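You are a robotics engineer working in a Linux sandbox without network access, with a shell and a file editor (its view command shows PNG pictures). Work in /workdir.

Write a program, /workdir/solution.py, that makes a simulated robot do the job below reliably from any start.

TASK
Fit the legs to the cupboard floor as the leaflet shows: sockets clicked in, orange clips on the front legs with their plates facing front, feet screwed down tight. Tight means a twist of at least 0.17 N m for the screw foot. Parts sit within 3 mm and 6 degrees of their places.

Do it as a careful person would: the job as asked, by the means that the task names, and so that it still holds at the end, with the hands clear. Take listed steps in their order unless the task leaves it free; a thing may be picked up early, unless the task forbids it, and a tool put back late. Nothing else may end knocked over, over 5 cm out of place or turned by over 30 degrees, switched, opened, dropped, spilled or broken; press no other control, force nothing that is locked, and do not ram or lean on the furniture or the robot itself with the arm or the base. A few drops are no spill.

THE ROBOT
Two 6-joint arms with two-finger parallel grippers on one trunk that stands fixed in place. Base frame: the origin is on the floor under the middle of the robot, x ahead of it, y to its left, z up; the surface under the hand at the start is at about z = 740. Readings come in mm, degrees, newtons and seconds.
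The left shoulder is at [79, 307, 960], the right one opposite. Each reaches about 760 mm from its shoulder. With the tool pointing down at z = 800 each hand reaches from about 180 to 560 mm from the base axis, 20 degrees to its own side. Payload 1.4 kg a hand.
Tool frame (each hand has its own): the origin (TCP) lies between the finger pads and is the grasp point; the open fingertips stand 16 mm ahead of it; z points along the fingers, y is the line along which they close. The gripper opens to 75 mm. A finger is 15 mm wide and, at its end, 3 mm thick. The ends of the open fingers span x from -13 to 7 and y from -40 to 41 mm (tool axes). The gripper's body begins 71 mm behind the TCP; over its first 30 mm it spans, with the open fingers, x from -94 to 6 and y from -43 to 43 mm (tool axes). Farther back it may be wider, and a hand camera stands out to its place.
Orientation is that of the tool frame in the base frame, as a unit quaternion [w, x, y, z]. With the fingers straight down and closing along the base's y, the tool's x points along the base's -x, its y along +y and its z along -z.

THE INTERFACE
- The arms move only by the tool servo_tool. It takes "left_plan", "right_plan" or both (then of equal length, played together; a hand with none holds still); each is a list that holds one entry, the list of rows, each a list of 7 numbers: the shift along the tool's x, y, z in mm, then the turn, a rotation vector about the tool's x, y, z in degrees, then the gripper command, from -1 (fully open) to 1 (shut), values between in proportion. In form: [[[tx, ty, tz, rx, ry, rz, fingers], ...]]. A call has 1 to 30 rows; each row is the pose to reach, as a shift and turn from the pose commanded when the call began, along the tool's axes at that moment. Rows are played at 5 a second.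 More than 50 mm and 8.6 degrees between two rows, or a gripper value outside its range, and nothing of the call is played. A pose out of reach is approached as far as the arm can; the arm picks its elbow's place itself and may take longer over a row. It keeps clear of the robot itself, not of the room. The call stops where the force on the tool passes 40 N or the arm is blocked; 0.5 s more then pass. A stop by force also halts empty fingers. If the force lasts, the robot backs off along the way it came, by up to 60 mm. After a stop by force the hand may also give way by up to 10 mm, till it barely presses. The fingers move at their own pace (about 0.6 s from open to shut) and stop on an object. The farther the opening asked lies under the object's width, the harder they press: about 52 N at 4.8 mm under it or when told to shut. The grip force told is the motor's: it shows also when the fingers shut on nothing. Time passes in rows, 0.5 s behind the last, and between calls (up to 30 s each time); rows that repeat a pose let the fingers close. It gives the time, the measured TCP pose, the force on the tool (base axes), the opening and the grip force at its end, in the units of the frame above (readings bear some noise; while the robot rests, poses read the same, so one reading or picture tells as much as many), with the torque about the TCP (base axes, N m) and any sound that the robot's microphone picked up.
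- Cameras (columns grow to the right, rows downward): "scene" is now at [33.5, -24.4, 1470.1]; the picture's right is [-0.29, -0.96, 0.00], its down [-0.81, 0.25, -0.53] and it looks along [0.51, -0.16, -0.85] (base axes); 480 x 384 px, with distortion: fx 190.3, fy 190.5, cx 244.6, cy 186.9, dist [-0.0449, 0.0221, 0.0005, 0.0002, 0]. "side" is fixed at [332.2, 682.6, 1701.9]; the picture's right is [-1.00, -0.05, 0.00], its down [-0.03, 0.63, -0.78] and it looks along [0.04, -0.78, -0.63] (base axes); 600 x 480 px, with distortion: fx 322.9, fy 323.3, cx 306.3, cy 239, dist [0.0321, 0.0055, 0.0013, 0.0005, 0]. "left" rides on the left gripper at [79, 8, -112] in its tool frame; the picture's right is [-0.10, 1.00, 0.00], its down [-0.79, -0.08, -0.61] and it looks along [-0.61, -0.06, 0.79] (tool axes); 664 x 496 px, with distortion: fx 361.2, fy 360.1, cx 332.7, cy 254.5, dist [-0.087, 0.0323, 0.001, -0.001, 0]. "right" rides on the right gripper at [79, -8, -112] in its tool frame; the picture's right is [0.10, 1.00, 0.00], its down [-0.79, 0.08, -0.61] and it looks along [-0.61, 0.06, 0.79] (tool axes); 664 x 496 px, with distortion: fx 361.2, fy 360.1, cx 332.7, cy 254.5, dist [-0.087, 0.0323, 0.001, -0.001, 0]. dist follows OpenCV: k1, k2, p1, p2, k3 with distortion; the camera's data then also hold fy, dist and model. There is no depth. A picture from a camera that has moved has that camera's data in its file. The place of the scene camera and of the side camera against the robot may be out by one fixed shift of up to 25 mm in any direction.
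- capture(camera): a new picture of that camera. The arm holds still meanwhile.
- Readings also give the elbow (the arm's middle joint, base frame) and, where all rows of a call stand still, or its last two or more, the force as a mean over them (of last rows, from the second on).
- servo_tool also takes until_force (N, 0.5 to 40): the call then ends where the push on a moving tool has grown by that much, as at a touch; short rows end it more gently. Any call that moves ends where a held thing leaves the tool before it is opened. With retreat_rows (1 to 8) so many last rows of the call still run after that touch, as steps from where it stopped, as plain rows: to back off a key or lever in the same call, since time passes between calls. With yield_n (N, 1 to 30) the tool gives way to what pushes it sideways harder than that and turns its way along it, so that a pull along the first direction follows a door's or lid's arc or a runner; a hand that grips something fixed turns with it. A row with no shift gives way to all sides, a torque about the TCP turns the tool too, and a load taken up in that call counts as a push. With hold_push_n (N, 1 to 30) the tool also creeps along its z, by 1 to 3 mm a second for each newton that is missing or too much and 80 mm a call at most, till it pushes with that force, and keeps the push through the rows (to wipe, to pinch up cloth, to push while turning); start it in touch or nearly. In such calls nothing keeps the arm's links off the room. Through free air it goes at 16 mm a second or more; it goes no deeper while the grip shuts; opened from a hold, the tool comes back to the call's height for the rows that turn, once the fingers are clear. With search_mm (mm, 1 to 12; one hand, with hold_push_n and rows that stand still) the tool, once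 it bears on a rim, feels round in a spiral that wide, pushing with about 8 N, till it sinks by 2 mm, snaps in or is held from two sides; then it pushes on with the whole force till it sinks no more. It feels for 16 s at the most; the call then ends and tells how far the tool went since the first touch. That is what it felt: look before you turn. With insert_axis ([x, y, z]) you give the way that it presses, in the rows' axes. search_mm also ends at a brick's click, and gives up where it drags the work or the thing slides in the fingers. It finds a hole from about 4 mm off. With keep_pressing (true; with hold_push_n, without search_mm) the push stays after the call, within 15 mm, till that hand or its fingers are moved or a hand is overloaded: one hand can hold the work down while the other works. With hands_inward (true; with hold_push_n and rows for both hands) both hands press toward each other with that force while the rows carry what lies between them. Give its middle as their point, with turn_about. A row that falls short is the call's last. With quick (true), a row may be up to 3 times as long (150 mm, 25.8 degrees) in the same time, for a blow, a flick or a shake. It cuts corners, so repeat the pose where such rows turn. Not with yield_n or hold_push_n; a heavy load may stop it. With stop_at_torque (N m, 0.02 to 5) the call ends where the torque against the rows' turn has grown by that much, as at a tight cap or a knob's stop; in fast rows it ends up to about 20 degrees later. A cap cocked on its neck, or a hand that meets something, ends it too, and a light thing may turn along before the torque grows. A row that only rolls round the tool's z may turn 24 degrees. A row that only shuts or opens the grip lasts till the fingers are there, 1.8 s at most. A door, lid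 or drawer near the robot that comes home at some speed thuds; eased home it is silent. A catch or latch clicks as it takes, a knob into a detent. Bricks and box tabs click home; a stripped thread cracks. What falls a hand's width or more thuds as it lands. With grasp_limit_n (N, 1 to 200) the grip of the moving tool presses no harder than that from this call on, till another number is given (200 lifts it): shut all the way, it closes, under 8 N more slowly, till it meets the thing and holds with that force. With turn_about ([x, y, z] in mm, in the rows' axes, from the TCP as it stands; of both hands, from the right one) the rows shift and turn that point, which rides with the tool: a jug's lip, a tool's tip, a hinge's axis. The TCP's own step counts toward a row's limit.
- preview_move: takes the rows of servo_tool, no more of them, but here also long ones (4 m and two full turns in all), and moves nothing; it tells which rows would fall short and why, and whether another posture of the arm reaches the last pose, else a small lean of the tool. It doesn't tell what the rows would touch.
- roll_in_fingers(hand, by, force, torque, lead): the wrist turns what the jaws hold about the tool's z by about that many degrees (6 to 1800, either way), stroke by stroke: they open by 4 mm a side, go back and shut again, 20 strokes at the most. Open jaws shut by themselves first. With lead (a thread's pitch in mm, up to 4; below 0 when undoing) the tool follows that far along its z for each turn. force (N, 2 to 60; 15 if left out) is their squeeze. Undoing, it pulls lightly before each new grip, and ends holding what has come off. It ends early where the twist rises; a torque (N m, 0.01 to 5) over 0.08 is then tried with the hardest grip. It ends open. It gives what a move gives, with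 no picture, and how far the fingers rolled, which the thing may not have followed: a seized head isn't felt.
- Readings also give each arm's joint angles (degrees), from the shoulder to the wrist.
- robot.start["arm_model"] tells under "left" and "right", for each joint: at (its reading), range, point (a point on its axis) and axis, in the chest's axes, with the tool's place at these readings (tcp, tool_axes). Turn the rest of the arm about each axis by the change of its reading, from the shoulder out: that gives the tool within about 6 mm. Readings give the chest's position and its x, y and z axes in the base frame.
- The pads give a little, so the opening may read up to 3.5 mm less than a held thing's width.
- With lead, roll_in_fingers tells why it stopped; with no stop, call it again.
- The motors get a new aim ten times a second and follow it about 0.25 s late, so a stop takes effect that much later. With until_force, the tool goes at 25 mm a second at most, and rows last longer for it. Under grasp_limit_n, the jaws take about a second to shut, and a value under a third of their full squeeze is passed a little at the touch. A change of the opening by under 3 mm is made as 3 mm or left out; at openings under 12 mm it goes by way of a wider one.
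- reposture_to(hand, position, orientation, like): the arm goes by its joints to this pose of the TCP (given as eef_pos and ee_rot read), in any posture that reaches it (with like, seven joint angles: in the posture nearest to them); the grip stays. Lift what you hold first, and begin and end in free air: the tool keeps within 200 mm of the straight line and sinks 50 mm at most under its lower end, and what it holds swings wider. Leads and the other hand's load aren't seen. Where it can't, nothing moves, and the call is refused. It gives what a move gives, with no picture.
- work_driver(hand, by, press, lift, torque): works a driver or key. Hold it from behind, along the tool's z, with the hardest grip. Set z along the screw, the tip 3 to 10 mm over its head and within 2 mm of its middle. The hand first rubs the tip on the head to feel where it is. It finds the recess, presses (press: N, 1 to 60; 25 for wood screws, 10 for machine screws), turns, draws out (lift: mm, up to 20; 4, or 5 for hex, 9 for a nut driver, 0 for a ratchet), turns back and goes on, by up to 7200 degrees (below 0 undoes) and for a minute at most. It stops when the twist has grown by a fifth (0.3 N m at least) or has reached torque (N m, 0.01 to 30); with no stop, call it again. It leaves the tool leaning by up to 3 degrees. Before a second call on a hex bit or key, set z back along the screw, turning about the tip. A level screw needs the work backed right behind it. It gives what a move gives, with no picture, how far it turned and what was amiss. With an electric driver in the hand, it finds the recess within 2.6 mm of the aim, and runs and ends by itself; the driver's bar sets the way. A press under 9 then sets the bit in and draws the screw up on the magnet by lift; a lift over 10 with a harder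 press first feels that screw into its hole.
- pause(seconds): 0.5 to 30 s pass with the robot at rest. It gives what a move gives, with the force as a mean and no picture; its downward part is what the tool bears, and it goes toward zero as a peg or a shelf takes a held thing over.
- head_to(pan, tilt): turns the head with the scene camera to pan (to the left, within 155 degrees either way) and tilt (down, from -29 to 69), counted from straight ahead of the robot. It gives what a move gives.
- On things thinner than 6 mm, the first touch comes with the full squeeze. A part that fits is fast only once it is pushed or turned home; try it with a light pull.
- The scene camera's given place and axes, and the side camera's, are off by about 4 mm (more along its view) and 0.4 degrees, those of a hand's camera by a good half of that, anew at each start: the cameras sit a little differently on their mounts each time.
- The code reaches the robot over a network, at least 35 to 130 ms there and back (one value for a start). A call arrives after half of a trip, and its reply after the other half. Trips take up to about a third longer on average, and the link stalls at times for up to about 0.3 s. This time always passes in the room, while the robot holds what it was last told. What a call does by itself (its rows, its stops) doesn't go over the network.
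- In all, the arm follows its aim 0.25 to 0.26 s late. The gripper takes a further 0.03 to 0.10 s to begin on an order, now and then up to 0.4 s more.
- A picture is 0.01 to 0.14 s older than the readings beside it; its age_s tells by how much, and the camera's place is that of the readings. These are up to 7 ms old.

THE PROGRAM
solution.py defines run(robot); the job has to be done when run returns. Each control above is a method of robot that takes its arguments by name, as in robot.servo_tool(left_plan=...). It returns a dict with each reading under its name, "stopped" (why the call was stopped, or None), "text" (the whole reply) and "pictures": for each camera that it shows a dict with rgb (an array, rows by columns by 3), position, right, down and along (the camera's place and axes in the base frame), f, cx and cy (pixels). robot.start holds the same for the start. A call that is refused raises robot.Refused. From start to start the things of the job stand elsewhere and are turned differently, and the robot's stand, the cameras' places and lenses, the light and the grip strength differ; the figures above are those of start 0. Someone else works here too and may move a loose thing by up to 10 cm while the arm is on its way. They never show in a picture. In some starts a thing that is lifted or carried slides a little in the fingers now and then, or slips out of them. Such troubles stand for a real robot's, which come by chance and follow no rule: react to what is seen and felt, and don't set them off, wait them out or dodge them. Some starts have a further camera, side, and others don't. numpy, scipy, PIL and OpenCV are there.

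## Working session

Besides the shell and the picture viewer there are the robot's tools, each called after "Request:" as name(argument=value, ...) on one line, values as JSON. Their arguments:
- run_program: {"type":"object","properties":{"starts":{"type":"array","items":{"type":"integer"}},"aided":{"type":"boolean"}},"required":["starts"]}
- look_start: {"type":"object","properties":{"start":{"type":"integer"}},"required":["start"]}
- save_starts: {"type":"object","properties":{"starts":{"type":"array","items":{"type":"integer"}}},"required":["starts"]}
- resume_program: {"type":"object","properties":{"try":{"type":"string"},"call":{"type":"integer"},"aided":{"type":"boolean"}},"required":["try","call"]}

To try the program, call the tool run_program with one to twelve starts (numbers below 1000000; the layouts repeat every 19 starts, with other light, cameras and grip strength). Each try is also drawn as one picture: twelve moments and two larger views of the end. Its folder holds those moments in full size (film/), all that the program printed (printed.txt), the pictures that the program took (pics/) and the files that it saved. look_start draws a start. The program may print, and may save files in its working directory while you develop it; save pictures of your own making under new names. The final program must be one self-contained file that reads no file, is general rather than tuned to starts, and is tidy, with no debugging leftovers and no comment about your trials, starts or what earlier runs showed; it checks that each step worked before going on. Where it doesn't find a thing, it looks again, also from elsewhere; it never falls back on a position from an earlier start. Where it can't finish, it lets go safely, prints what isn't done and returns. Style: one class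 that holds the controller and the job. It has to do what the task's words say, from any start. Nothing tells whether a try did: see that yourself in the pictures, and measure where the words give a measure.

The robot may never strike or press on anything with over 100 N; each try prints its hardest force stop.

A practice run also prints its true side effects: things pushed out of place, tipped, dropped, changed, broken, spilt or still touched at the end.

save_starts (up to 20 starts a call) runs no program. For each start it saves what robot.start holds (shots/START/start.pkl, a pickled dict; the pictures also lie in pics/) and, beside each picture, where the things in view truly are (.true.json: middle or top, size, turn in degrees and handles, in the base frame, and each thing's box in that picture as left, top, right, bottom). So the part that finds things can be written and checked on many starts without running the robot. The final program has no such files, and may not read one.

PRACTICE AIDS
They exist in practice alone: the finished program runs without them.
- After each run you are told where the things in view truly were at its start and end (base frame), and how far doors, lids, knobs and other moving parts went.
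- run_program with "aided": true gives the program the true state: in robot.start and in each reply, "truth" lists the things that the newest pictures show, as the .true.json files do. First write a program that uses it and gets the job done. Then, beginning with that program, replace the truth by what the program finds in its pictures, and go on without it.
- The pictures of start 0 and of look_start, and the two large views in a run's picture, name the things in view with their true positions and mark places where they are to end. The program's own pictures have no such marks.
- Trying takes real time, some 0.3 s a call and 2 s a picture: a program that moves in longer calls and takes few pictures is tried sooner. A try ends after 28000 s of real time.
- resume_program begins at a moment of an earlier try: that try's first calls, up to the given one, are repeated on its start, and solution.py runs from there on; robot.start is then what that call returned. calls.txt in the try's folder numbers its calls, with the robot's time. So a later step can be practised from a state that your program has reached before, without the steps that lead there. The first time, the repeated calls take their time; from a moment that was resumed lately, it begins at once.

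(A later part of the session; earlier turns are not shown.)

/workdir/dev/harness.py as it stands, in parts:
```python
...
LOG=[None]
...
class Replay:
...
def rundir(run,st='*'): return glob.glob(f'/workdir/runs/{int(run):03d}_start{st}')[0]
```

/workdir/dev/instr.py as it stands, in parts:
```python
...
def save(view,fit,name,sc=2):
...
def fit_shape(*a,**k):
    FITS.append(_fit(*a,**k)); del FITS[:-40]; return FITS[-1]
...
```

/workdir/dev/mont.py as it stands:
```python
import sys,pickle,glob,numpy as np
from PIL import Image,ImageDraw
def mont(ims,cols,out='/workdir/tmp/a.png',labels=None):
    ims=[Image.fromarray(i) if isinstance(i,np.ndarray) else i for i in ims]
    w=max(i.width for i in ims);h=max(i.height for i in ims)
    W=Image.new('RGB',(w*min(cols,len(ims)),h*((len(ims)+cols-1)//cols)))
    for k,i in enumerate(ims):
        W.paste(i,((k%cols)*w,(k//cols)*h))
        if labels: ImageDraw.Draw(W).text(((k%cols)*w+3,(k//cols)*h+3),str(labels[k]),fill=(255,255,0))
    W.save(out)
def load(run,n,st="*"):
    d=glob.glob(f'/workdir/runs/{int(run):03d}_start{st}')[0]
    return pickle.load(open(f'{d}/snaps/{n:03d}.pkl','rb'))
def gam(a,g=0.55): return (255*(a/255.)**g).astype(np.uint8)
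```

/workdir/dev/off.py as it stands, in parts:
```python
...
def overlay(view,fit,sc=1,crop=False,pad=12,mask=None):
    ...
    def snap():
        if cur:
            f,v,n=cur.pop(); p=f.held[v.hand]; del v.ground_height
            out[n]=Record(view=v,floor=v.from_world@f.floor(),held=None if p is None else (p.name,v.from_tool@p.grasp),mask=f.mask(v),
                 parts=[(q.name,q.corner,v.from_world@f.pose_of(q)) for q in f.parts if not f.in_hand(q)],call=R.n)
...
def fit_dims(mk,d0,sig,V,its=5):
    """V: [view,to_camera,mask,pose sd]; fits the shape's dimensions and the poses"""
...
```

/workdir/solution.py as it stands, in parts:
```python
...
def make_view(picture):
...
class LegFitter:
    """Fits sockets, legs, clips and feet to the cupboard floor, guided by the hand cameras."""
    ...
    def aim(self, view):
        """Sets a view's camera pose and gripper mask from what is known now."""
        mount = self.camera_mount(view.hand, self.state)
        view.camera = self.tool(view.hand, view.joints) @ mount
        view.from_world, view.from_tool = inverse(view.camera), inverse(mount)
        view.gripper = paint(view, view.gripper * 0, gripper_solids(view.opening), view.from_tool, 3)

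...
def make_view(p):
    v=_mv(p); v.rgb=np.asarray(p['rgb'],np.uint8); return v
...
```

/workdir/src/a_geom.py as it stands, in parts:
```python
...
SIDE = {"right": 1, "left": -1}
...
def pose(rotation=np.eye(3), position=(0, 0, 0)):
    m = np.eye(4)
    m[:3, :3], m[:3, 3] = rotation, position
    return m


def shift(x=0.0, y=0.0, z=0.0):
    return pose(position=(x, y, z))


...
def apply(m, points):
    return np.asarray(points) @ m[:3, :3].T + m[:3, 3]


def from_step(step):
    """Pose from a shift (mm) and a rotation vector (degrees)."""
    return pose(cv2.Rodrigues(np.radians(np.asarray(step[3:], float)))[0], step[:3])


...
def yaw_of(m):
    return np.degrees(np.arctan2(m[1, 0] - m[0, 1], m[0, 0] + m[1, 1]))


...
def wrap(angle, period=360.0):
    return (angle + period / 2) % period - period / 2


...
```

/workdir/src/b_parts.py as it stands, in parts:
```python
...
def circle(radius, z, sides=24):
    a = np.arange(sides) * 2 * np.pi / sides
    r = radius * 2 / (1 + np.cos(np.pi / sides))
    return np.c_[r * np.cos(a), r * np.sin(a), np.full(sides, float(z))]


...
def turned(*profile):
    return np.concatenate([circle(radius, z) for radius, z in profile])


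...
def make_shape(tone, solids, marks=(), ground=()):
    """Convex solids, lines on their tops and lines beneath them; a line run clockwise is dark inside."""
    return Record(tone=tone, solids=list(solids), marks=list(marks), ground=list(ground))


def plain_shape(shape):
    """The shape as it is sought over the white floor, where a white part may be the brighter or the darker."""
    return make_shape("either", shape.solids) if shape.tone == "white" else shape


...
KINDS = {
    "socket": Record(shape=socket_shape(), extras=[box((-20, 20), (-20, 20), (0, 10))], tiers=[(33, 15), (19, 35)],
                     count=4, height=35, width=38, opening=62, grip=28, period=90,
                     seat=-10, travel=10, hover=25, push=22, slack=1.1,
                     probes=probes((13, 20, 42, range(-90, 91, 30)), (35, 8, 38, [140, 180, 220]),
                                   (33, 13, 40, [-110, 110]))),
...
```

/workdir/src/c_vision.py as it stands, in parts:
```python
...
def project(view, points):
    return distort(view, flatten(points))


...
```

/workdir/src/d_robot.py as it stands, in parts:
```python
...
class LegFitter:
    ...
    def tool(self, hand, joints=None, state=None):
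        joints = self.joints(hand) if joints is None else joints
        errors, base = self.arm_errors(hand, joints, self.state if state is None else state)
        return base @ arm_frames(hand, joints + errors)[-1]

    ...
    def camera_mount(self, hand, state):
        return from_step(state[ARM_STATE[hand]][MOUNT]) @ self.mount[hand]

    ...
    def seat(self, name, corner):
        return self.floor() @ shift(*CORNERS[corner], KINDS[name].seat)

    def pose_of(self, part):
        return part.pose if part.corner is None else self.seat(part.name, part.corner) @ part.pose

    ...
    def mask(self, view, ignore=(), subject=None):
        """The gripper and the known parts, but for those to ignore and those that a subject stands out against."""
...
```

```bash
cd /workdir && df -h /workdir | tail -1 && cat > dev/snap.py <<'EOF'
# snapshots of the fitter before and after each picture (development only)
def add_snapshots(L,out,pics,truth):
    ph,sv=L.photograph,L.servo; cur=[]
    def data(f): return pickle.dumps({k:({a:b for a,b in x.items() if a not in('pictures','truth','text','arm_model')} if k=='now' else x) for k,x in f.__dict__.items() if k!='robot'})
    def flush():
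        if cur:
            f,rec=cur.pop(); rec['after']=data(f); pickle.dump(rec,out); out.flush()
    def photograph(f,h):
        flush(); v=ph(f,h)
        cur.append((f,dict(n=pics(f),call=f.robot.n,before=data(f),truth=truth(f),hand=h,joints=v.joints,opening=v.opening,
                    cam=dict(f=v.focal[0],fy=v.focal[1],cx=v.centre[0],cy=v.centre[1],dist=v.dist))))
        return v
    def servo(f,*a,**k): flush(); return sv(f,*a,**k)
    L.photograph,L.servo=photograph,servo
    return flush
EOF
cat > dev/mksnap.py <<'EOF'
exec(open('/workdir/dev/off.py').read()); exec(open('/workdir/dev/snap.py').read())
run=int(sys.argv[1])
for st in sys.argv[2:]:
    d=rundir(run,st); os.makedirs(f'/workdir/tmp/rp{st}',exist_ok=True); os.chdir(f'/workdir/tmp/rp{st}')
    G={}; exec(open(d+'/solution.py').read(),G); harness.LOG[0]=open('log.txt','w')
    R=Replay(d); R.base=0; G['Rec']=lambda r:r; G['save']=lambda *a,**k:None; G['print']=lambda *a:None
    flush=add_snapshots(G['LegFitter'],open(d+'/snaps.pkl','wb'),lambda f:R.pics,lambda f:R.truth)
    try: G['run'](R)
    except Replay.End: pass
    flush()
EOF
cat > dev/sn.py <<'EOF'
# reads the snapshots of a try
exec(open('/workdir/dev/off.py').read())
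TRUE={'socket':'leg socket','leg':'cabinet leg','clip':'plinth clip','foot':'screw foot','floor':'cupboard floor'}
class Snaps:
    def __init__(s,run,st):
        s.d=rundir(run,st); s.R={}; f=open(s.d+'/snaps.pkl','rb')
        while True:
            try: r=pickle.load(f)
            except EOFError: break
            s.R[r['n']]=r
        s.files=sorted((p for p in glob.glob(s.d+'/pics/*.png') if int(os.path.basename(p).split('_')[0])>0),key=lambda p:int(os.path.basename(p).split('_')[0]))
    def fitter(s,n,when='before'):
        f=LegFitter.__new__(LegFitter); f.__dict__.update(pickle.loads(s.R[n][when])); f.truth=s.R[n]['truth']; return f
    def at(s,n,when='before'):
        r=s.R[n]; f=s.fitter(n,when); rgb=np.array(Image.open(s.files[n-1]).convert('RGB'))
        v=make_view(dict(rgb=rgb,**r['cam'])); v.rgb=rgb.astype(np.float32); v.hand,v.joints,v.opening=r['hand'],r['joints'],r['opening']
        v.ground_height=f.ground_height; f.aim(v); return f,v
def true(f,name,near):
    L=[x for x in f.truth or [] if x['name']==TRUE[name]]
    return min(L,key=lambda x:np.linalg.norm(np.array(x['centre'])-near)) if L else None
EOF
(python3 dev/mksnap.py 16 1 2 8 > tmp/s1.txt 2>&1 &) ; python3 dev/mksnap.py 16 11 13 16 > tmp/s2.txt 2>&1; sleep 5; cat tmp/s1.txt tmp/s2.txt; ls -la runs/016_start*/snaps.pkl
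```

```text
/dev/vda        252G  3.4G   78G   5% /
-rw-r--r-- 1 agent agent  5793221 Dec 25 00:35 runs/016_start1/snaps.pkl
-rw-r--r-- 1 agent agent 13681540 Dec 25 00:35 runs/016_start11/snaps.pkl
-rw-r--r-- 1 agent agent 12001905 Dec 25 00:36 runs/016_start13/snaps.pkl
-rw-r--r-- 1 agent agent 14207081 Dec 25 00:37 runs/016_start16/snaps.pkl
-rw-r--r-- 1 agent agent 10527366 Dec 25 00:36 runs/016_start2/snaps.pkl
-rw-r--r-- 1 agent agent 12612281 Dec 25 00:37 runs/016_start8/snaps.pkl
```

```bash
cd /workdir && cat > tmp/t22.py <<'EOF'
exec(open('/workdir/dev/sn.py').read())
MID={'socket':17.5,'leg':46,'clip':8,'foot':16}; UNDER={'leg':'socket','clip':'leg','foot':'leg'}
rows=[]
run=int(sys.argv[1])
for st in sys.argv[2:]:
    S=Snaps(run,st); last={}
    for n,r in S.R.items():
        f=S.fitter(n,'after'); p=f.held[r['hand']]
        if p is None or p.name not in UNDER: continue
        T=f.tool(r['hand'],r['joints']); P=T@p.grasp
        c=min(range(4),key=lambda c:np.linalg.norm((f.seat(p.name,c)-P)[:2,3]))
        if np.linalg.norm((f.seat(p.name,c)-P)[:2,3])>8: continue
        u=UNDER[p.name]; U=apply(f.seat(u,c),[0,0,MID[u]]); M=apply(P,[0,-6*(p.name=='clip'),MID[p.name]])
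        a,b=true(f,p.name,M),true(f,u,U)
        if a is None or b is None or np.linalg.norm(np.array(b['centre'])-U)>30: continue
        e=(np.array(a['centre'])-b['centre'])-(M-U)
        cam=(T@f.camera_mount(r['hand'],f.state))[:3,3]; d=M-cam; h=d[:2]/np.linalg.norm(d[:2]); el=np.degrees(np.arctan2(-d[2],np.linalg.norm(d[:2])))
        rows.append((p.name,st,c,n,el,e[:2]@h,e[:2]@[-h[1],h[0]],e[2],a['tilt']))
for name in UNDER:
    R=[r for r in rows if r[0]==name]; A=np.array([r[4:8] for r in R],float)
    print(name,len(R),'mean',A[:,1:].mean(0).round(2).tolist(),'sd',A[:,1:].std(0).round(2).tolist())
    if name=='foot':
        for r in sorted(R,key=lambda r:r[4]): print('  ',r[1:4],np.array(r[4:]))
EOF
python3 tmp/t22.py 16 1 2 8 11 13 16
```

```text
leg 46 mean [-0.04, -0.05, -0.41] sd [0.59, 0.42, 0.71]
clip 20 mean [-2.54, 0.02, 0.75] sd [0.61, 0.51, 0.69]
foot 44 mean [2.24, -0.03, -1.18] sd [1.24, 0.49, 0.75]
   ('11', 1, 157) [10.5  1.8 -0.8 -1.5  0. ]
   ('11', 1, 158) [10.8  2.3 -0.7 -0.6  0. ]
   ('16', 3, 169) [14.9  2.9 -0.3 -1.2  0. ]
   ('16', 3, 168) [15.   2.6  0.1 -1.   0. ]
   ('16', 3, 167) [15.   1.9  0.1 -0.   0. ]
   ('11', 1, 149) [20.7  4.7 -0.  -1.9  1. ]
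   ('11', 1, 151) [20.9  4.3  0.7 -2.4  1. ]
   ('11', 1, 152) [20.9  4.3  0.3 -2.9  1. ]
   ('11', 1, 150) [21.   4.   0.5 -2.3  1. ]
   ('11', 1, 153) [21.   4.3  0.2 -2.4  0. ]
   ('11', 1, 148) [21.8  4.7 -0.7 -0.8  0. ]
   ('11', 3, 91) [27.1  2.3 -0.  -0.8  3. ]
   ('13', 1, 106) [28.7  3.8  0.2 -2.4  1. ]
   ('13', 1, 105) [29.   3.2 -0.2 -2.4  0. ]
   ('16', 2, 112) [29.5  2.4 -0.4 -1.1  0. ]
   ('2', 2, 110) [29.5  2.6  0.5 -1.2  0. ]
   ('13', 3, 140) [29.6  1.8 -0.8 -0.6  0. ]
   ('16', 2, 111) [29.7  2.   0.2 -0.7  0. ]
   ('2', 3, 127) [29.8  2.9 -0.3 -0.6  0. ]
   ('13', 3, 139) [29.8  1.3 -0.5 -0.2  0. ]
   ('2', 2, 109) [30.   2.3  0.6 -1.8  0. ]
   ('2', 3, 126) [30.5  3.1 -0.1 -1.5  1. ]
   ('11', 3, 92) [30.7  2.6  0.6 -1.   0. ]
   ('11', 0, 112) [31.   0.1 -0.3 -1.5  4. ]
   ('11', 3, 93) [31.2  2.6 -0.3 -1.4  1. ]
   ('13', 2, 79) [33.3  0.8  0.4 -0.1  0. ]
   ('13', 2, 80) [34.3  0.6  0.5 -0.4  1. ]
   ('8', 3, 115) [34.9  2.2 -0.4 -1.5  1. ]
   ('8', 3, 116) [35.6  2.1 -0.1 -1.5  0. ]
   ('11', 0, 113) [36.1  1.1 -0.5 -0.3  1. ]
   ('8', 2, 80) [38.5 -0.3  0.1 -0.6  2. ]
   ('8', 1, 97) [39.2  0.8 -0.5 -1.1  1. ]
   ('16', 1, 132) [39.4  3.6  0.7 -2.1  1. ]
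   ('16', 1, 131) [39.5  3.3  0.7 -2.1  1. ]
   ('2', 0, 92) [39.9  1.7 -1.  -2.1  1. ]
   ('2', 0, 93) [39.9  1.9  0.  -1.2  1. ]
   ('8', 2, 81) [40.9  0.7  0.3 -0.1  0. ]
   ('11', 2, 131) [41.1  0.4 -0.4 -0.3  1. ]
   ('8', 1, 98) [41.2  0.9 -0.4 -1.1  1. ]
   ('11', 2, 130) [41.2  1.  -0.9 -0.4  1. ]
   ('16', 0, 150) [44.9  2.4  0.1 -0.8  1. ]
   ('16', 0, 149) [44.9  1.5  0.  -1.   1. ]
   ('13', 0, 123) [49.   1.4  0.4 -0.3  1. ]
   ('13', 0, 122) [49.2  1.8  0.9 -0.5  1. ]
```

```bash
cd /workdir && cat > tmp/t23.py <<'EOF'
exec(open('/workdir/dev/sn.py').read())
ims=[]
for st,n in ((11,151),(11,158),(13,106),(16,132),(13,80),(11,131)):
    S=Snaps(16,st); f,v=S.at(n,'after'); p=f.held[v.hand]
    C=v.from_tool@p.grasp
    fit=fit_shape(v,plain_shape(KINDS['foot'].shape),lambda x:C@from_step(x),np.eye(6)*1e-6,f.mask(v,[p],p),reaches=(2.5,))
    c=project(v,apply(C,[0,0,16])).astype(int); 
    a=overlay(v,fit,3); a=a[::-1,::-1][max(c[1]-85,0)*3:(c[1]+75)*3,(c[0]-100)*3:(c[0]+100)*3][::-1,::-1]; ims.append(cv2.resize(a,(600,480)))
    print(st,n,C[:3,3],fit.support,np.mean(fit.misses[fit.on_edge]))
Image.fromarray(np.vstack([np.hstack(ims[:3]),np.hstack(ims[3:])])).save('tmp/a.png')
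EOF
python3 tmp/t23.py
```

```text
11 151 [ -2.2 -38.8 143. ] 0.8974358974358975 0.043605182186699586
11 158 [  1.4 -36.9 142.2] 0.9041095890410958 -0.05868673952307507
13 106 [ -2.3 -31.8 150.9] 0.8961038961038961 0.00024171128896359977
16 132 [ -2.3 -31.8 165.5] 0.9466666666666667 -0.019213711929059133
13 80 [ -2.  -30.5 154.1] 0.9620253164556962 -0.015919150435232007
11 131 [ -1.1 -33.2 154. ] 0.9523809523809523 0.051141637182575014
```

View /workdir/tmp/a.png

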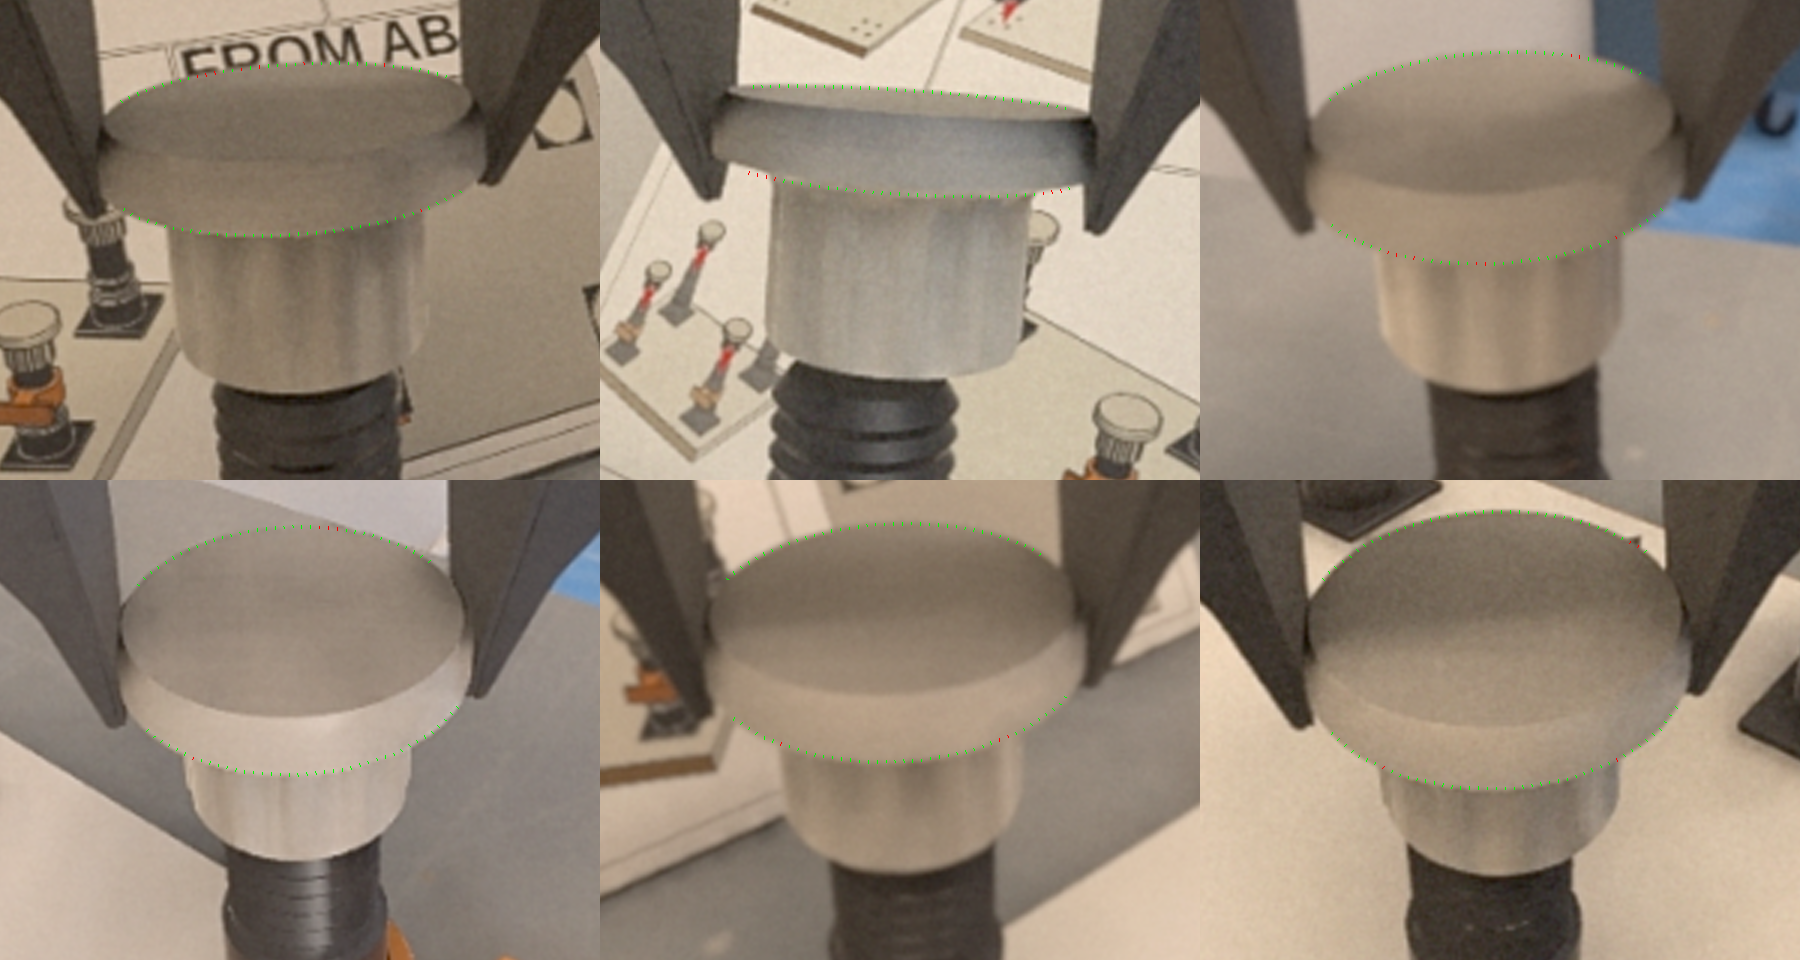

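```bash
cd /workdir && cat > tmp/t24.py <<'EOF'
exec(open('/workdir/dev/sn.py').read())
V=[]
for st in (2,8,11,13,16):
    S=Snaps(16,st)
    for n,r in S.R.items():
        f=S.fitter(n,'after'); p=f.held[r['hand']]
        if p is None or p.name!='foot': continue
        P=f.tool(r['hand'],r['joints'])@p.grasp
        c=min(range(4),key=lambda c:np.linalg.norm((f.seat(p.name,c)-P)[:2,3]))
        if np.linalg.norm((f.seat(p.name,c)-P)[:2,3])>8: continue
        U=apply(f.seat('leg',c),[0,0,46]); a,b=true(f,'foot',apply(P,[0,0,16])),true(f,'leg',U)
        if a is None or b is None: continue
        f,v=S.at(n,'after'); p=f.held[v.hand]
        M=U+np.array(a['centre'])-b['centre']; Q=pose(P[:3,:3],M)@shift(z=-16)
        del v.ground_height
        V.append(Record(st=st,n=n,view=v,C=v.from_world@Q,est=v.from_world@P,mask=f.mask(v,[p],p),tilt=a['tilt']))
pickle.dump(V,open('tmp/feet.pkl','wb')); print(len(V))
EOF
python3 tmp/t24.py
cat > tmp/t25.py <<'EOF'
exec(open('/workdir/dev/sn.py').read())
V=pickle.load(open('tmp/feet.pkl','rb'))
def mk(d):
    rt,z2,z1,rb,z0,rh,zc,rc,rm=d
    return make_shape('either',[turned((rb,z0),(25,z1),(25,z2),(rt,32)),turned((rc,0),(rh,zc),(rh,24))],[circle(rm,32)])
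W=[[r.view,r.C,r.mask,np.array([.5,.5,.5,.7,.7,.01])] for r in V[::2]]
d,S=fit_dims(mk,[24,30,25,24.5,24,17.5,1.5,16.5,24],np.array([1,1,1,1,1,1,1,1,1.]),W,4)
ims=[]
for r,fit in list(zip(V[::2],S))[::3][:6]:
    v=r.view; c=project(v,apply(r.C,[0,0,16])).astype(int)
    a=overlay(v,fit,3); a=a[::-1,::-1][max(c[1]-85,0)*3:(c[1]+75)*3,(c[0]-100)*3:(c[0]+100)*3][::-1,::-1]; ims.append(cv2.resize(a,(600,480)))
Image.fromarray(np.vstack([np.hstack(ims[:3]),np.hstack(ims[3:])])).save('tmp/a.png')
print(np.array([s.x for s in S]).mean(0),np.array([s.x for s in S]).std(0))
EOF
time python3 tmp/t25.py
```

```text
44
[23.92, 30.25, 25.0, 25.16, 23.99, 17.09, 1.32, 16.83, 23.55] [0.96, 0.94, 0.9, 0.93, 0.82, 0.94, 0.91, 0.91, 0.96, 0.9, 0.77, 0.83, 0.83, 0.95, 0.95, 0.93, 0.79, 0.89, 0.96, 0.94, 0.91, 0.96]
[-0.1  0.1  0.4  0.1  0.2  0. ] [0.5 0.4 0.6 0.2 0.5 0. ]
real	4m31.772s
user	3m34.663s
sys	0m55.832s
```

View /workdir/tmp/a.png

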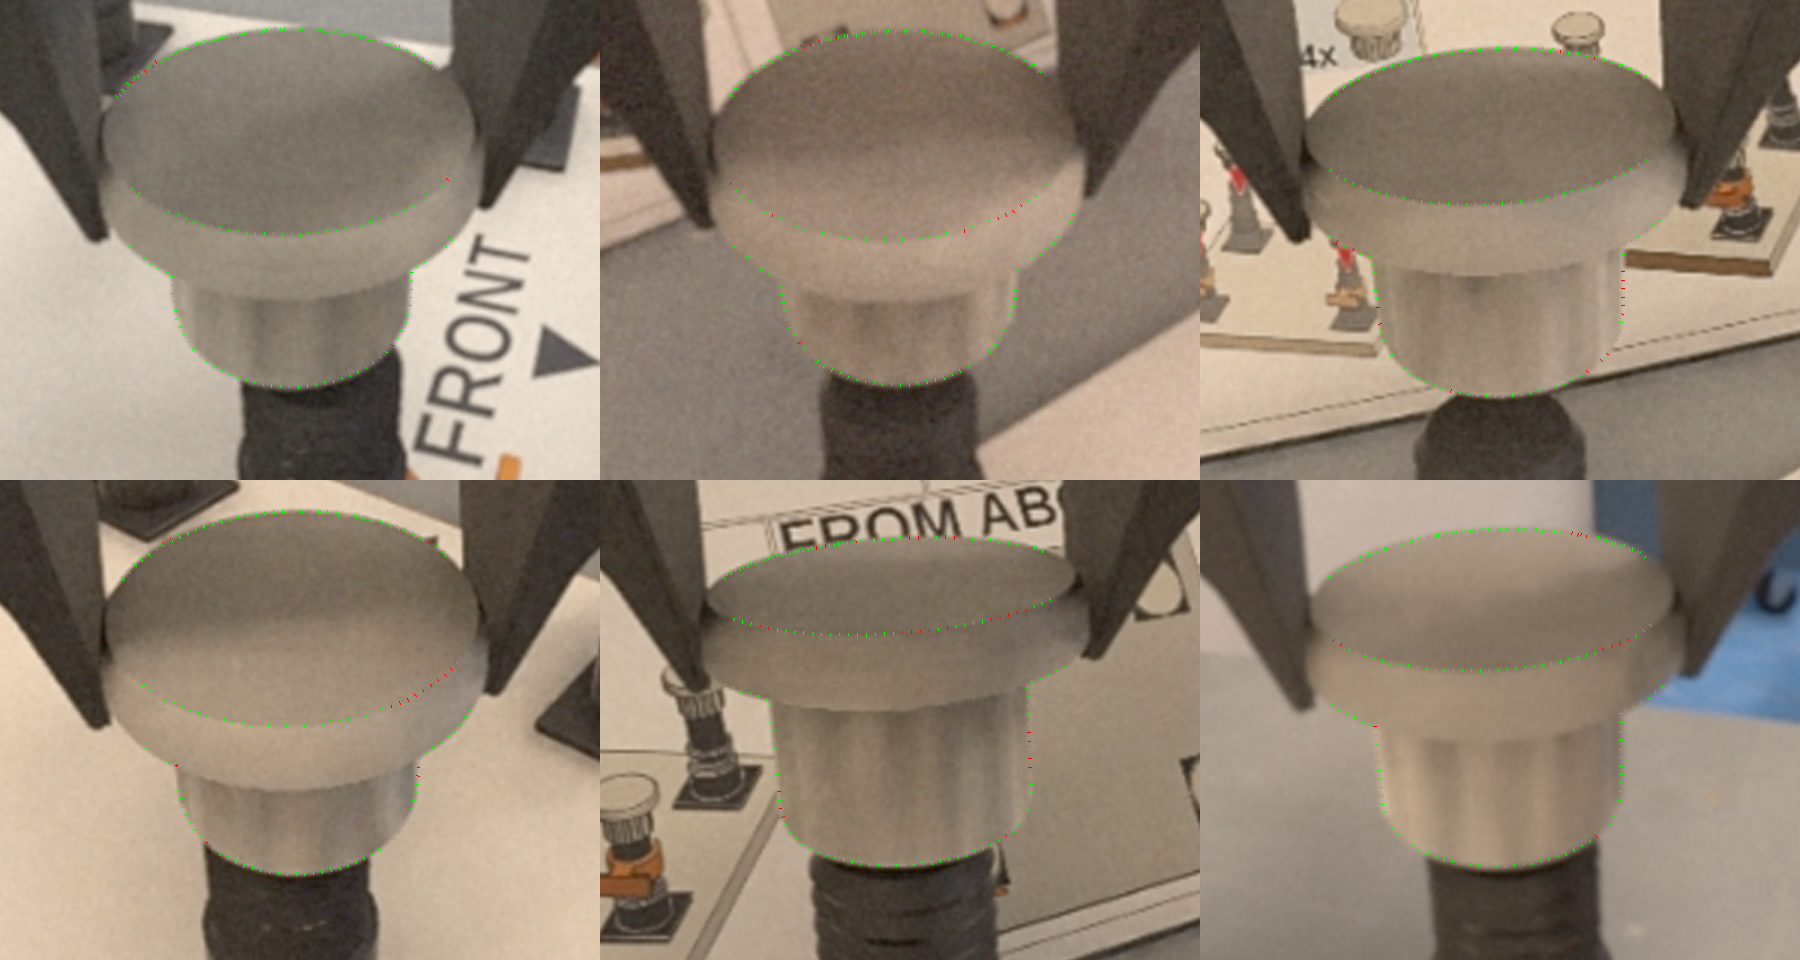

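```bash
cd /workdir && cat > tmp/t26.py <<'EOF'
exec(open('/workdir/dev/sn.py').read())
V=pickle.load(open('tmp/feet.pkl','rb'))
def mk(rt=23.8,rh=17.05,mark=True,low=False):
    return make_shape('either',[turned((25,24),(25,30.3),(rt,32)),turned((rh,0),(rh,24))],[circle(23.6,32)]*mark+[circle(25,24)]*low)
for name,shape in (('old',plain_shape(KINDS['foot'].shape)),('hub+mark',mk()),('hub',mk(mark=False))):
  for tilt in (2.,0.7):
    E=[];sup=[]
    for r in V:
        base=r.est@shift(z=27)
        fit=fit_shape(r.view,shape,lambda x:base@from_step(x)@shift(z=-27),np.diag([3,3,3,tilt,tilt,.01])**2,r.mask,reaches=(7,5,3,2.5,2.5))
        # error at the foot's mouth, in the foot's horizontal plane, along and across the line of sight
        up=r.C[:3,2]; d=r.C[:3,3]; h=d-up*(d@up); h/=np.linalg.norm(h); e=apply(r.C,[0,0,16])-apply(fit.to_camera,[0,0,16])
        E.append([e@h,e@np.cross(up,h),e@up]); sup.append(fit.support)
    E=np.array(E); print(name,tilt,'mean',E.mean(0).round(2).tolist(),'sd',E.std(0).round(2).tolist(),'max',np.abs(E).max(0).round(2).tolist(),'sup',np.percentile(sup,[0,10,50]).round(2).tolist())
EOF
time python3 tmp/t26.py
```

```text
old 2.0 mean [2.36, 0.01, -1.24] sd [1.55, 0.54, 0.81] max [6.61, 1.32, 3.03] sup [0.75, 0.79, 0.92]
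old 0.7 mean [2.28, -0.04, -1.2] sd [1.37, 0.51, 0.75] max [6.13, 1.22, 2.69] sup [0.65, 0.8, 0.92]
hub+mark 2.0 mean [-0.22, -0.04, -0.25] sd [0.75, 0.48, 0.73] max [1.78, 1.06, 1.88] sup [0.63, 0.79, 0.91]
hub+mark 0.7 mean [-0.24, -0.04, -0.24] sd [0.74, 0.48, 0.74] max [1.8, 1.06, 1.89] sup [0.67, 0.79, 0.91]
hub 2.0 mean [-0.55, -0.05, 0.02] sd [0.76, 0.48, 0.79] max [2.07, 1.0, 1.77] sup [0.75, 0.83, 0.93]
hub 0.7 mean [-0.51, -0.05, -0.0] sd [0.76, 0.48, 0.79] max [2.09, 1.01, 1.81] sup [0.75, 0.82, 0.92]
real	0m1.828s
user	0m1.816s
sys	0m0.195s
```

```bash
cd /workdir && grep -n -E "SETBACK" runs/016_start1[136]/log.txt | cut -c1-150; L=$(grep -n "slipped" runs/016_start11/log.txt | head -1 | cut -d: -f1); sed -n "$((L-14)),$((L+12))p" runs/016_start11/log.txt | cut -c1-330; grep -h -i -o -E "\| .*" runs/016_start*/log.txt | sed -E 's/[0-9.-]+/N/g' | sort | uniq -c | sort -rn | cut -c1-260 | head -30
```

```text
runs/016_start11/log.txt:122:SETBACK the cupboard floor was not where it had been # 107 p 35 148.7
runs/016_start11/log.txt:672:SETBACK the foot would not go in # 786 p 153 1034.8
runs/016_start13/log.txt:237:SETBACK a foot is not where it was # 274 p 74 357.5
runs/016_start13/log.txt:267:SETBACK the cupboard floor was not where it had been # 304 p 83 391.4
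runs/016_start13/log.txt:277:SETBACK the cupboard floor was not where it had been # 308 p 85 398.0
runs/016_start13/log.txt:287:SETBACK the cupboard floor was not where it had been # 312 p 87 404.9
runs/016_start13/log.txt:297:SETBACK the cupboard floor was not where it had been # 316 p 89 411.9
runs/016_start16/log.txt:85:SETBACK a socket is not where it was # 119 p 41 167.1
runs/016_start16/log.txt:246:SETBACK a clip is not where it was # 349 p 95 448.4
    654 | 
     61 | stopped in row N (left hand): the force on the tool changed by as much as was asked; the commanded pose now lies on the row's line, as far along as the tool got
     44 | left hand out of reach, approached as far as the arm can: row N (row N: the arm would meet the robot's body; short by N mm and N degrees)
     35 | stopped in row N (right hand): the force on the tool changed by as much as was asked; the commanded pose now lies on the row's line, as far along as the tool got
     20 | stopped in row N (left hand): the torque grew by the amount asked; the commanded pose is now the measured one
     20 | heard: snap stopped in row N (left hand): the force on the tool changed by as much as was asked; the commanded pose now lies on the row's line, as far along as the tool got
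     16 | stopped in row N (right hand): the torque grew by the amount asked; the commanded pose is now the measured one
      9 | right hand out of reach, approached as far as the arm can: row N (row N: the arm would meet the robot's body; short by N mm and N degrees)
      4 | heard: snap stopped in row N (right hand): the force on the tool changed by as much as was asked; the commanded pose now lies on the row's line, as far along as the tool got
      1 | stopped in row N (left hand): the held thing left the tool; the commanded pose is now the measured onesed: invalid option -- '1'
Usage: sed [OPTION]... {script-only-if-no-other-script} [input-file]...

  -n, --quiet, --silent
                 suppress automatic printing of pattern space
      --debug
                 annotate program execution
  -e script, --expression=script
                 add the script to the commands to be executed
  -f script-file, --file=script-file
                 add the contents of script-file to the commands to be executed
  --follow-symlinks
                 follow symlinks when processing in place
  -i[SUFFIX], --in-place[=SUFFIX]
                 edit files in place (makes backup if SUFFIX supplied)
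  -l N, --line-length=N
                 specify the desired line-wrap length for the 'l' command
  --posix
                 disable all GNU extensions.
  -E, -r, --regexp-extended
                 use extended regular expressions in the script
                 (for portability use POSIX -E).
  -s, --separate
                 consider files as separate rather than as a single,
                 continuous long stream.
      --sandbox
                 operate in sandbox mode (disable e/r/w commands).
  -u, --unbuffered
                 load minimal amounts of data from the input files and flush
                 the output buffers more often
  -z, --null-data
                 separate lines by NUL characters
      --help     display this help and exit
      --version  output version information and exit

If no -e, --expression, -f, or --file option is given, then the first
non-option argument is taken as the sed script to interpret.  All
remaining arguments are names of input files; if no input files are
specified, then the standard input is read.

GNU sed home page: <https://www.gnu.org/software/sed/>.
General help using GNU software: <https://www.gnu.org/gethelp/>.
```

```bash
cd /workdir && sed -n 100,145p runs/016_start11/log.txt | cut -c1-250; cat > tmp/t27.py <<'EOF'
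exec(open('/workdir/dev/sn.py').read())
f=open(rundir(16,11)+'/calls.pkl','rb'); n=-1
while True:
    name,k,o=pickle.load(f); n+=1
    if 96<=n<=110: print(n,name,o['clock'],[ (h,o[h+'_eef_pos'],o[h+'_gripper_width'],o[h+'_grasp_force']) for h in SIDE if h+'_plan' in k or k.get('camera')==h],len(list(k.values())[0][0]),o.get('heard'),o['stopped'],[(x['centre'],x['tilt']) for x in o.get('truth',[]) if 'socket' in x['name']] if name=='capture' else '')
    if n>110: break
EOF
python3 tmp/t27.py
```

```text
   measure p29 l sup 0.99 n 308 surprise 2.0 [-0.8 -0.8 -0.4  0.   0.1 -0.1]
   settle True [-0.1 -0.3 -0.1] [ 0.1 -0.   0.2] rel [-0.1 -0.3 11.9] yaw -0.2 tilt 0.0 # 87
  #88 t=118.3 servo l {'until_force': 22} F [-2.9, 3.1, 2.9] Tz -0.04 w 36.7 49.5 | heard: snap stopped in row 8 (left hand): the force on the tool changed by as much as was asked; the commanded pose now lies on the row's line, as far along as the to
  PUSH 22 rel [-0.5  0.5  0. ] yaw 0.2 tilt 0.5 snap # 88
   measure p30 l sup 1.00 n 299 surprise 3.2 [ 0.8  1.1  0.4  0.  -0.   0.2]
  INSPECT p30 socket 2 True sup 1.00 n 211 [-0.3  0.3  0.2  0.2 -0.1 -0.2] z 0.2 yaw 0.0 true ([338.0, 96.0, 766.0], -83.0, 0) 7.0
CHECKPOINT 91 120.4 socket [0, 1]
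PLAN socket [282.9 217.5] right 82.5 30.0 -> 1 cost 2.1 0.6s
   locate p31 socket sup 0.82 n 186 [-6.2 13.8  2.7] 2.0 true ([277.0, 225.0, 757.0], -94.0, 0)
   locate p32 socket sup 0.81 n 203 [-0.7  1.1  2.6] 0.3 true ([277.0, 225.0, 757.0], -94.0, 0)
   settle True [ 0.  -0.3  1.6] [-0.  -0.1 -0. ]  # 99
  #100 t=137.8 servo r {'grasp_limit_n': 200} F [0.6, 2.8, 1.7] Tz -0.03 w 36.7 50.3 | 
   held p33 True sup 0.84/3 n 166 [-1.6  0.2 -2.7 -0.2 -0.3  0.1 -0.3]
PICKED right socket w 36.7 # 102 139.2
   held p34 True sup 0.87/3 n 166 [ 0.4 -0.  -0.5  0.1  0.1 -0.  -0. ]
   measure p34 r sup 0.31 n 318 surprise 2.4 [ 3.8 -2.6 -0.9 -0.2  0.1  2. ]
   measure p34 r sup 0.31 n 311 surprise 1.5 [ 3.  -2.9 -0.4 -0.   0.1  2.3]
   measure p35 r sup 1.00 n 458 surprise 1.2 [-3.8  0.  -0.3  0.1  0.1  2.1]
   measure p35 r sup 0.10 n 268 surprise 0.6 [ 3.8 -9.6  0.  -0.  -0.  -1.2]
   measure p35 r sup 0.59 n 318 surprise 1.9 [-0.1 -7.   0.   0.   0.1  7. ]
   measure p35 r sup 0.36 n 318 surprise 1.1 [-11.1   1.4  -0.5  -0.    0.1  -3. ]
   measure p35 r sup 0.07 n 386 surprise 2.0 [ 8.6  9.1  1.8  0.3 -0.1 -6.1]
SETBACK the cupboard floor was not where it had been # 107 p 35 148.7
   measure p36 r sup 0.98 n 370 surprise 2.5 [-1.4  0.1  1.4 -0.   0.1 -0. ]
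   held p36 True sup 0.95/1 n 87 [ 0.4 -0.1 -0.7  0.   0.3 -0.   0.3]
   settle True [-0.   0.3 -0.4] [-0.3 -0.1  0. ] rel [104.9  80.   17.7] yaw 37.6 tilt 0.3 # 110
  #111 t=154.9 servo r {'until_force': 8} F [-2.0, 0.1, 1.7] Tz -0.02 w 36.7 50.3 | stopped in row 7 (right hand): the force on the tool changed by as much as was asked; the commanded pose now lies on the row's line, as far along as the tool got
  PUSH 8 rel [-104.4  -79.9   10.9] yaw 37.6 tilt 0.3 snap # 111
CHECKPOINT 113 157.2 socket [0, 1]
PLAN socket [455.   36.4] right 52.5 30.0 -> 1 cost 1.9 0.7s
   locate p37 socket sup 0.97 n 205 [-0.   0.5  1. ] 0.1 true ([453.0, 31.0, 775.0], -135.0, 0)
   settle True [-0.4 -0.2  0.5] [-0.4 -0.1 -0.1]  # 117
  #118 t=162.0 servo r {'grasp_limit_n': 200} F [0.8, 1.7, 2.3] Tz -0.02 w 36.7 50.4 | 
   held p38 True sup 0.89/1 n 133 [-0.6 -0.1 -1.5 -0.1  0.9  0.1 -0.3]
PICKED right socket w 36.7 # 120 163.3
   held p39 True sup 0.92/1 n 171 [ 0.1  0.1  0.1 -0.  -0.4  0.  -0. ]
   measure p39 r sup 0.93 n 371 surprise 0.9 [-0.3  1.2  0.1  0.  -0.   0.1]
   settle True [ 0.1 -0.3 -1.2] [-0.1 -0.  -0. ] rel [ 0.1 -0.3 13.8] yaw 0.1 tilt 0.1 # 123
   held p40 True sup 0.91/1 n 169 [-0.1  0.   0.  -0.1  0.4  0.   0.4]
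   measure p40 r sup 0.96 n 361 surprise 1.1 [-0.2 -0.1  0.1 -0.1  0.  -0.1]
   settle True [-0.1 -0.2 -0.3] [-0.1 -0.1 -0.1] rel [-0.1 -0.2 11.7] yaw 0.2 tilt 0.1 # 130
  #131 t=175.0 servo r {'until_force': 22} F [-8.8, -5.8, 4.3] Tz 0.01 w 36.7 50.3 | heard: snap stopped in row 12 (right hand): the force on the tool changed by as much as was asked; the commanded pose now lies on the row's line, as far along as the
  PUSH 22 rel [ 0.5 -0.3 -0.2] yaw 0.3 tilt 0.2 snap # 131
   measure p41 r sup 0.98 n 355 surprise 2.1 [ 1.1 -0.   0.9  0.1 -0.1  0.1]
  INSPECT p41 socket 1 True sup 0.90 n 208 [-1.4 -1.3  1.1 -0.3  0.5 -0.3] z 1.1 yaw 0.0 true ([568.0, -35.0, 766.0], -173.0, 0) 7.0
CHECKPOINT 135 178.9 socket [0]
96 servo_tool 134.2 [('right', [272.9, 229.9, 812.6], 61.9, 0.0)] 1 None None Traceback (most recent call last):
  File "/workdir/tmp/t27.py", line 5, in <module>
    if 96<=n<=110: print(n,name,o['clock'],[ (h,o[h+'_eef_pos'],o[h+'_gripper_width'],o[h+'_grasp_force']) for h in SIDE if h+'_plan' in k or k.get('camera')==h],len(list(k.values())[0][0]),o.get('heard'),o['stopped'],[(x['centre'],x['tilt']) for x in o.get('truth',[]) if 'socket' in x['name']] if name=='capture' else '')
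                                ~^^^^^^^^^
KeyError: 'clock'
```

```bash
cd /workdir && grep -n "held thing left" runs/016_start*/log.txt | cut -c1-200; F=$(grep -l "held thing left" runs/016_start*/log.txt); L=$(grep -n "held thing left" $F | head -1 | cut -d: -f1); sed -n "$((L-9)),$((L+12))p" $F | cut -c1-200; cat > tmp/t27.py <<'EOF'
exec(open('/workdir/dev/sn.py').read())
run,st,a,b,what=sys.argv[1:6]
f=open(rundir(run,st)+'/calls.pkl','rb'); n=-1
while True:
    name,k,o=pickle.load(f); n+=1
    if int(a)<=n<=int(b):
        if name=='capture': print(n,name,[(x['centre'],x['tilt']) for x in o.get('truth',[]) if what in x['name']])
        else: print(n,name,o['clock'],[ (h,o[h+'_eef_pos'],o[h+'_gripper_width'],o[h+'_grasp_force']) for h in SIDE if h+'_plan' in k],len(list(k.values())[0][0]),o.get('heard'),o['stopped'])
    if n>int(b): break
EOF
```

```text
runs/016_start8/log.txt:70:  #77 t=114.4 servo l {} F [-0.5, 0.6, -1.5] Tz -0.02 w 0.0 43.0 | stopped in row 1 (left hand): the held thing left the tool; the commanded pose is now the measured one
  INSPECT p23 socket 1 True sup 0.99 n 200 [ 0.2 -1.   1.1 -0.4 -0.   0. ] z 1.1 yaw -0.2 true ([230.0, -68.0, 766.0], 3.0, 1) -87.0
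CHECKPOINT 67 98.7 socket [0, 2, 3]
PLAN socket [514.3 247.7] left -15.0 20.0 -> 2 cost 1.1 1.1s
   locate p24 socket sup 0.99 n 198 [-0.7 -2.3 -0.4] -0.4 true ([514.0, 250.0, 757.0], -87.0, 0)
   settle True [-0.8 -0.2 -1.3] [-0.   0.1 -0.1]  # 72
  #73 t=109.5 servo l {'grasp_limit_n': 200} F [0.5, 0.4, 0.5] Tz 0.01 w 36.5 56.4 | 
   held p25 True sup 0.89/1 n 177 [-0.4 -0.2 -0.5  0.   0.6 -0.  -0.1]
PICKED left socket w 36.5 # 75 110.8
SETBACK a socket slipped out of the fingers # 76 p 25 114.0
  #77 t=114.4 servo l {} F [-0.5, 0.6, -1.5] Tz -0.02 w 0.0 43.0 | stopped in row 1 (left hand): the held thing left the tool; the commanded pose is now the measured one
CHECKPOINT 77 114.4 socket [0, 2, 3]
   measure p26 l sup 0.93 n 435 surprise 1.7 [ 0.3 -0.3  0.7 -0.1  0.  -0.1]
FOUND socket [([379.0, 145.0], 92, 0.96)] 0.2s
PLAN socket [378.8 145.3] left -90.0 -10.0 -> 0 cost 4.9 1.1s
   locate p27 socket sup 1.00 n 196 [-0.4  0.4  0.8] -0.1 true ([380.0, 149.0, 775.0], -87.0, 0)
   settle True [-0.6  0.2 -0.1] [0.  0.  0.5]  # 85
  #86 t=127.3 servo l {'grasp_limit_n': 200} F [2.0, -0.5, 0.2] Tz 0.03 w 36.5 55.7 | 
   held p28 True sup 0.99/1 n 184 [ 0.4 -0.2 -0.4 -0.8  0.1 -0.1 -0.1]
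PICKED left socket w 36.5 # 88 128.6
   held p29 True sup 0.95/1 n 184 [ 0.2  0.1 -0.  -0.  -0.3 -0.   0.1]
   measure p29 l sup 0.92 n 327 surprise 2.1 [-0.6  0.1  0.4 -0.1  0.  -0. ]
   settle True [-0.2  0.3 -0.2] [-0.4 -0.2 -0. ] rel [-0.5 -0.1 14.8] yaw -0.0 tilt 0.4 # 92
```

```bash
cd /workdir && python3 tmp/t27.py 16 8 72 82 socket; python3 - <<'EOF'
import pickle
f=open('/workdir/runs/016_start8/calls.pkl','rb'); n=-1
import numpy as np
np.set_printoptions(precision=0,suppress=True,linewidth=200)
while n<76:
    name,k,o=pickle.load(f); n+=1
print(np.array(k['left_plan'][0]))
EOF
cat runs/016_start8/printed.txt | head -20
```

```text
72 servo_tool 107.9 [('left', [511.1, 248.2, 773.5], 61.6, 0.1)] 1 None None
73 servo_tool 109.5 [('left', [511.6, 248.8, 774.0], 36.5, 56.4)] 1 None None
74 capture [([226.0, 238.0, 757.0], 0), ([230.0, -68.0, 766.0], 1), ([502.0, 133.0, 757.0], 0), ([513.0, 250.0, 758.0], 0)]
75 servo_tool 110.8 [('left', [511.0, 249.4, 802.0], 36.5, 56.2)] 3 None None
76 servo_tool 114.0 [('left', [377.6, 147.3, 819.5], 27.9, 0.1)] 13 None None
77 servo_tool 114.4 [('left', [377.1, 147.8, 819.2], 0.0, 43.0)] 3 None stopped in row 1 (left hand): the held thing left the tool; the commanded pose is now the measured one
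78 servo_tool 115.6 [('left', [377.3, 147.5, 819.0], 74.8, 0.0)] 1 None None
79 servo_tool 117.9 [('left', [266.5, 155.2, 959.5], 74.8, 0.0)] 8 None None
80 capture [([226.0, 238.0, 757.0], 0), ([230.0, -68.0, 766.0], 1), ([502.0, 133.0, 757.0], 0), ([380.0, 149.0, 775.0], 0)]
81 servo_tool 121.7 [('left', [331.6, 155.5, 916.6], 61.7, 0.1)] 9 None None
82 servo_tool 123.7 [('left', [380.6, 144.1, 830.5], 61.7, 0.1)] 7 None None
[[ -10.    1.  -21.   -0.    0.    0.    1.]
 [ -18.    2.  -43.   -0.    0.    0.    1.]
 [ -25.    2.  -65.   -0.    0.    0.    1.]
 [ -19.  -20.  -83.    0.   -0.   -0.    1.]
 [  -8.  -42.  -89.    0.   -0.   -0.    1.]
 [   4.  -63.  -95.    0.   -0.   -0.    1.]
 [  18.  -82. -100.    0.   -0.   -0.    1.]
 [  33. -100. -106.    0.   -1.   -0.    1.]
 [  49. -116. -110.    0.   -1.   -0.    1.]
 [  69. -131. -104.    0.   -1.   -0.    1.]
 [  76. -132.  -82.    0.   -1.   -0.    1.]
 [  84. -133.  -62.    0.   -1.   -0.    1.]
 [  89. -133.  -52.    0.   -1.   -0.    1.]]
Trying again: a socket slipped out of the fingers.
Trying again: the fingers did not get round a leg.
Trying again: a foot is not where it was.
Trying again: the way to a foot is blocked.
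Trying again: the way to a foot is blocked.
Trying again: a foot is not where it was.
Trying again: a foot is not where it was.
Trying again: a foot is not where it was.
Trying again: a foot is not where it was.
Trying again: the way to a foot is blocked.
Not done: 1 x foot
```

```bash
cd /workdir && cat > tmp/t28.py <<'EOF'
exec(open('/workdir/dev/sn.py').read())
run=int(sys.argv[1])
for st in sys.argv[2:]:
    S=Snaps(run,st); H={}
    for n,r in S.R.items():
        f=S.fitter(n,'after'); fl=true(f,'floor',np.zeros(3))
        if fl is None: continue
        for p in f.parts:
            if p.corner is None or p.name not in('leg','clip'): continue
            M=f.pose_of(p)[:3,3]+[0,0,46 if p.name=='leg' else 8]; t=true(f,p.name,M)
            if t is None or np.linalg.norm(t['centre']-M)>20: continue
            H.setdefault((p.name,p.corner),[round(yaw_of(p.pose),1)]).append(int(wrap(t['yaw']-fl['yaw'],90)))
    for k,v in sorted(H.items()):
        if k[1]<2: print(st,k,'est',v[0],'true',[a for a,b in itertools.groupby(v[1:]) if len(list(b))>1 or a==v[1]])
EOF
python3 tmp/t28.py 16 2 8 11 13 16
```

```text
2 ('clip', 0) est 2.1 true [2, 0, -1]
2 ('clip', 1) est 2.2 true [2]
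2 ('leg', 0) est -2.1 true [0, -1, 0, -1, 0]
2 ('leg', 1) est 0.1 true [0]
8 ('clip', 0) est 2.2 true [2]
8 ('clip', 1) est 1.9 true [2, 1, 0, 1]
8 ('leg', 0) est -1.7 true [0]
8 ('leg', 1) est -1.6 true [0, -2, -1]
11 ('clip', 0) est 1.9 true [2, 1, -1, -1]
11 ('clip', 1) est 1.8 true [2, 1, -3, -4]
11 ('leg', 0) est -1.1 true [0, -1, -2, -2]
11 ('leg', 1) est -0.6 true [0, 0, -1, 0, -1, -1, -2]
13 ('clip', 0) est 2.2 true [2, 0, -1]
13 ('clip', 1) est 1.5 true [1, 2, 1, 0, 1, 0, -1]
13 ('leg', 0) est -3.3 true [0, -1, -1, -2]
13 ('leg', 1) est 2.4 true [0, 1, 0, -1, -1, -2]
16 ('clip', 0) est -0.9 true [-1, -3, -3, -4]
16 ('clip', 1) est 2.0 true [2, 0, -1, -2, -3]
16 ('leg', 0) est -0.4 true [0, -1]
16 ('leg', 1) est 3.8 true [0, -1, 0, 0, -1, 0, -1]
```

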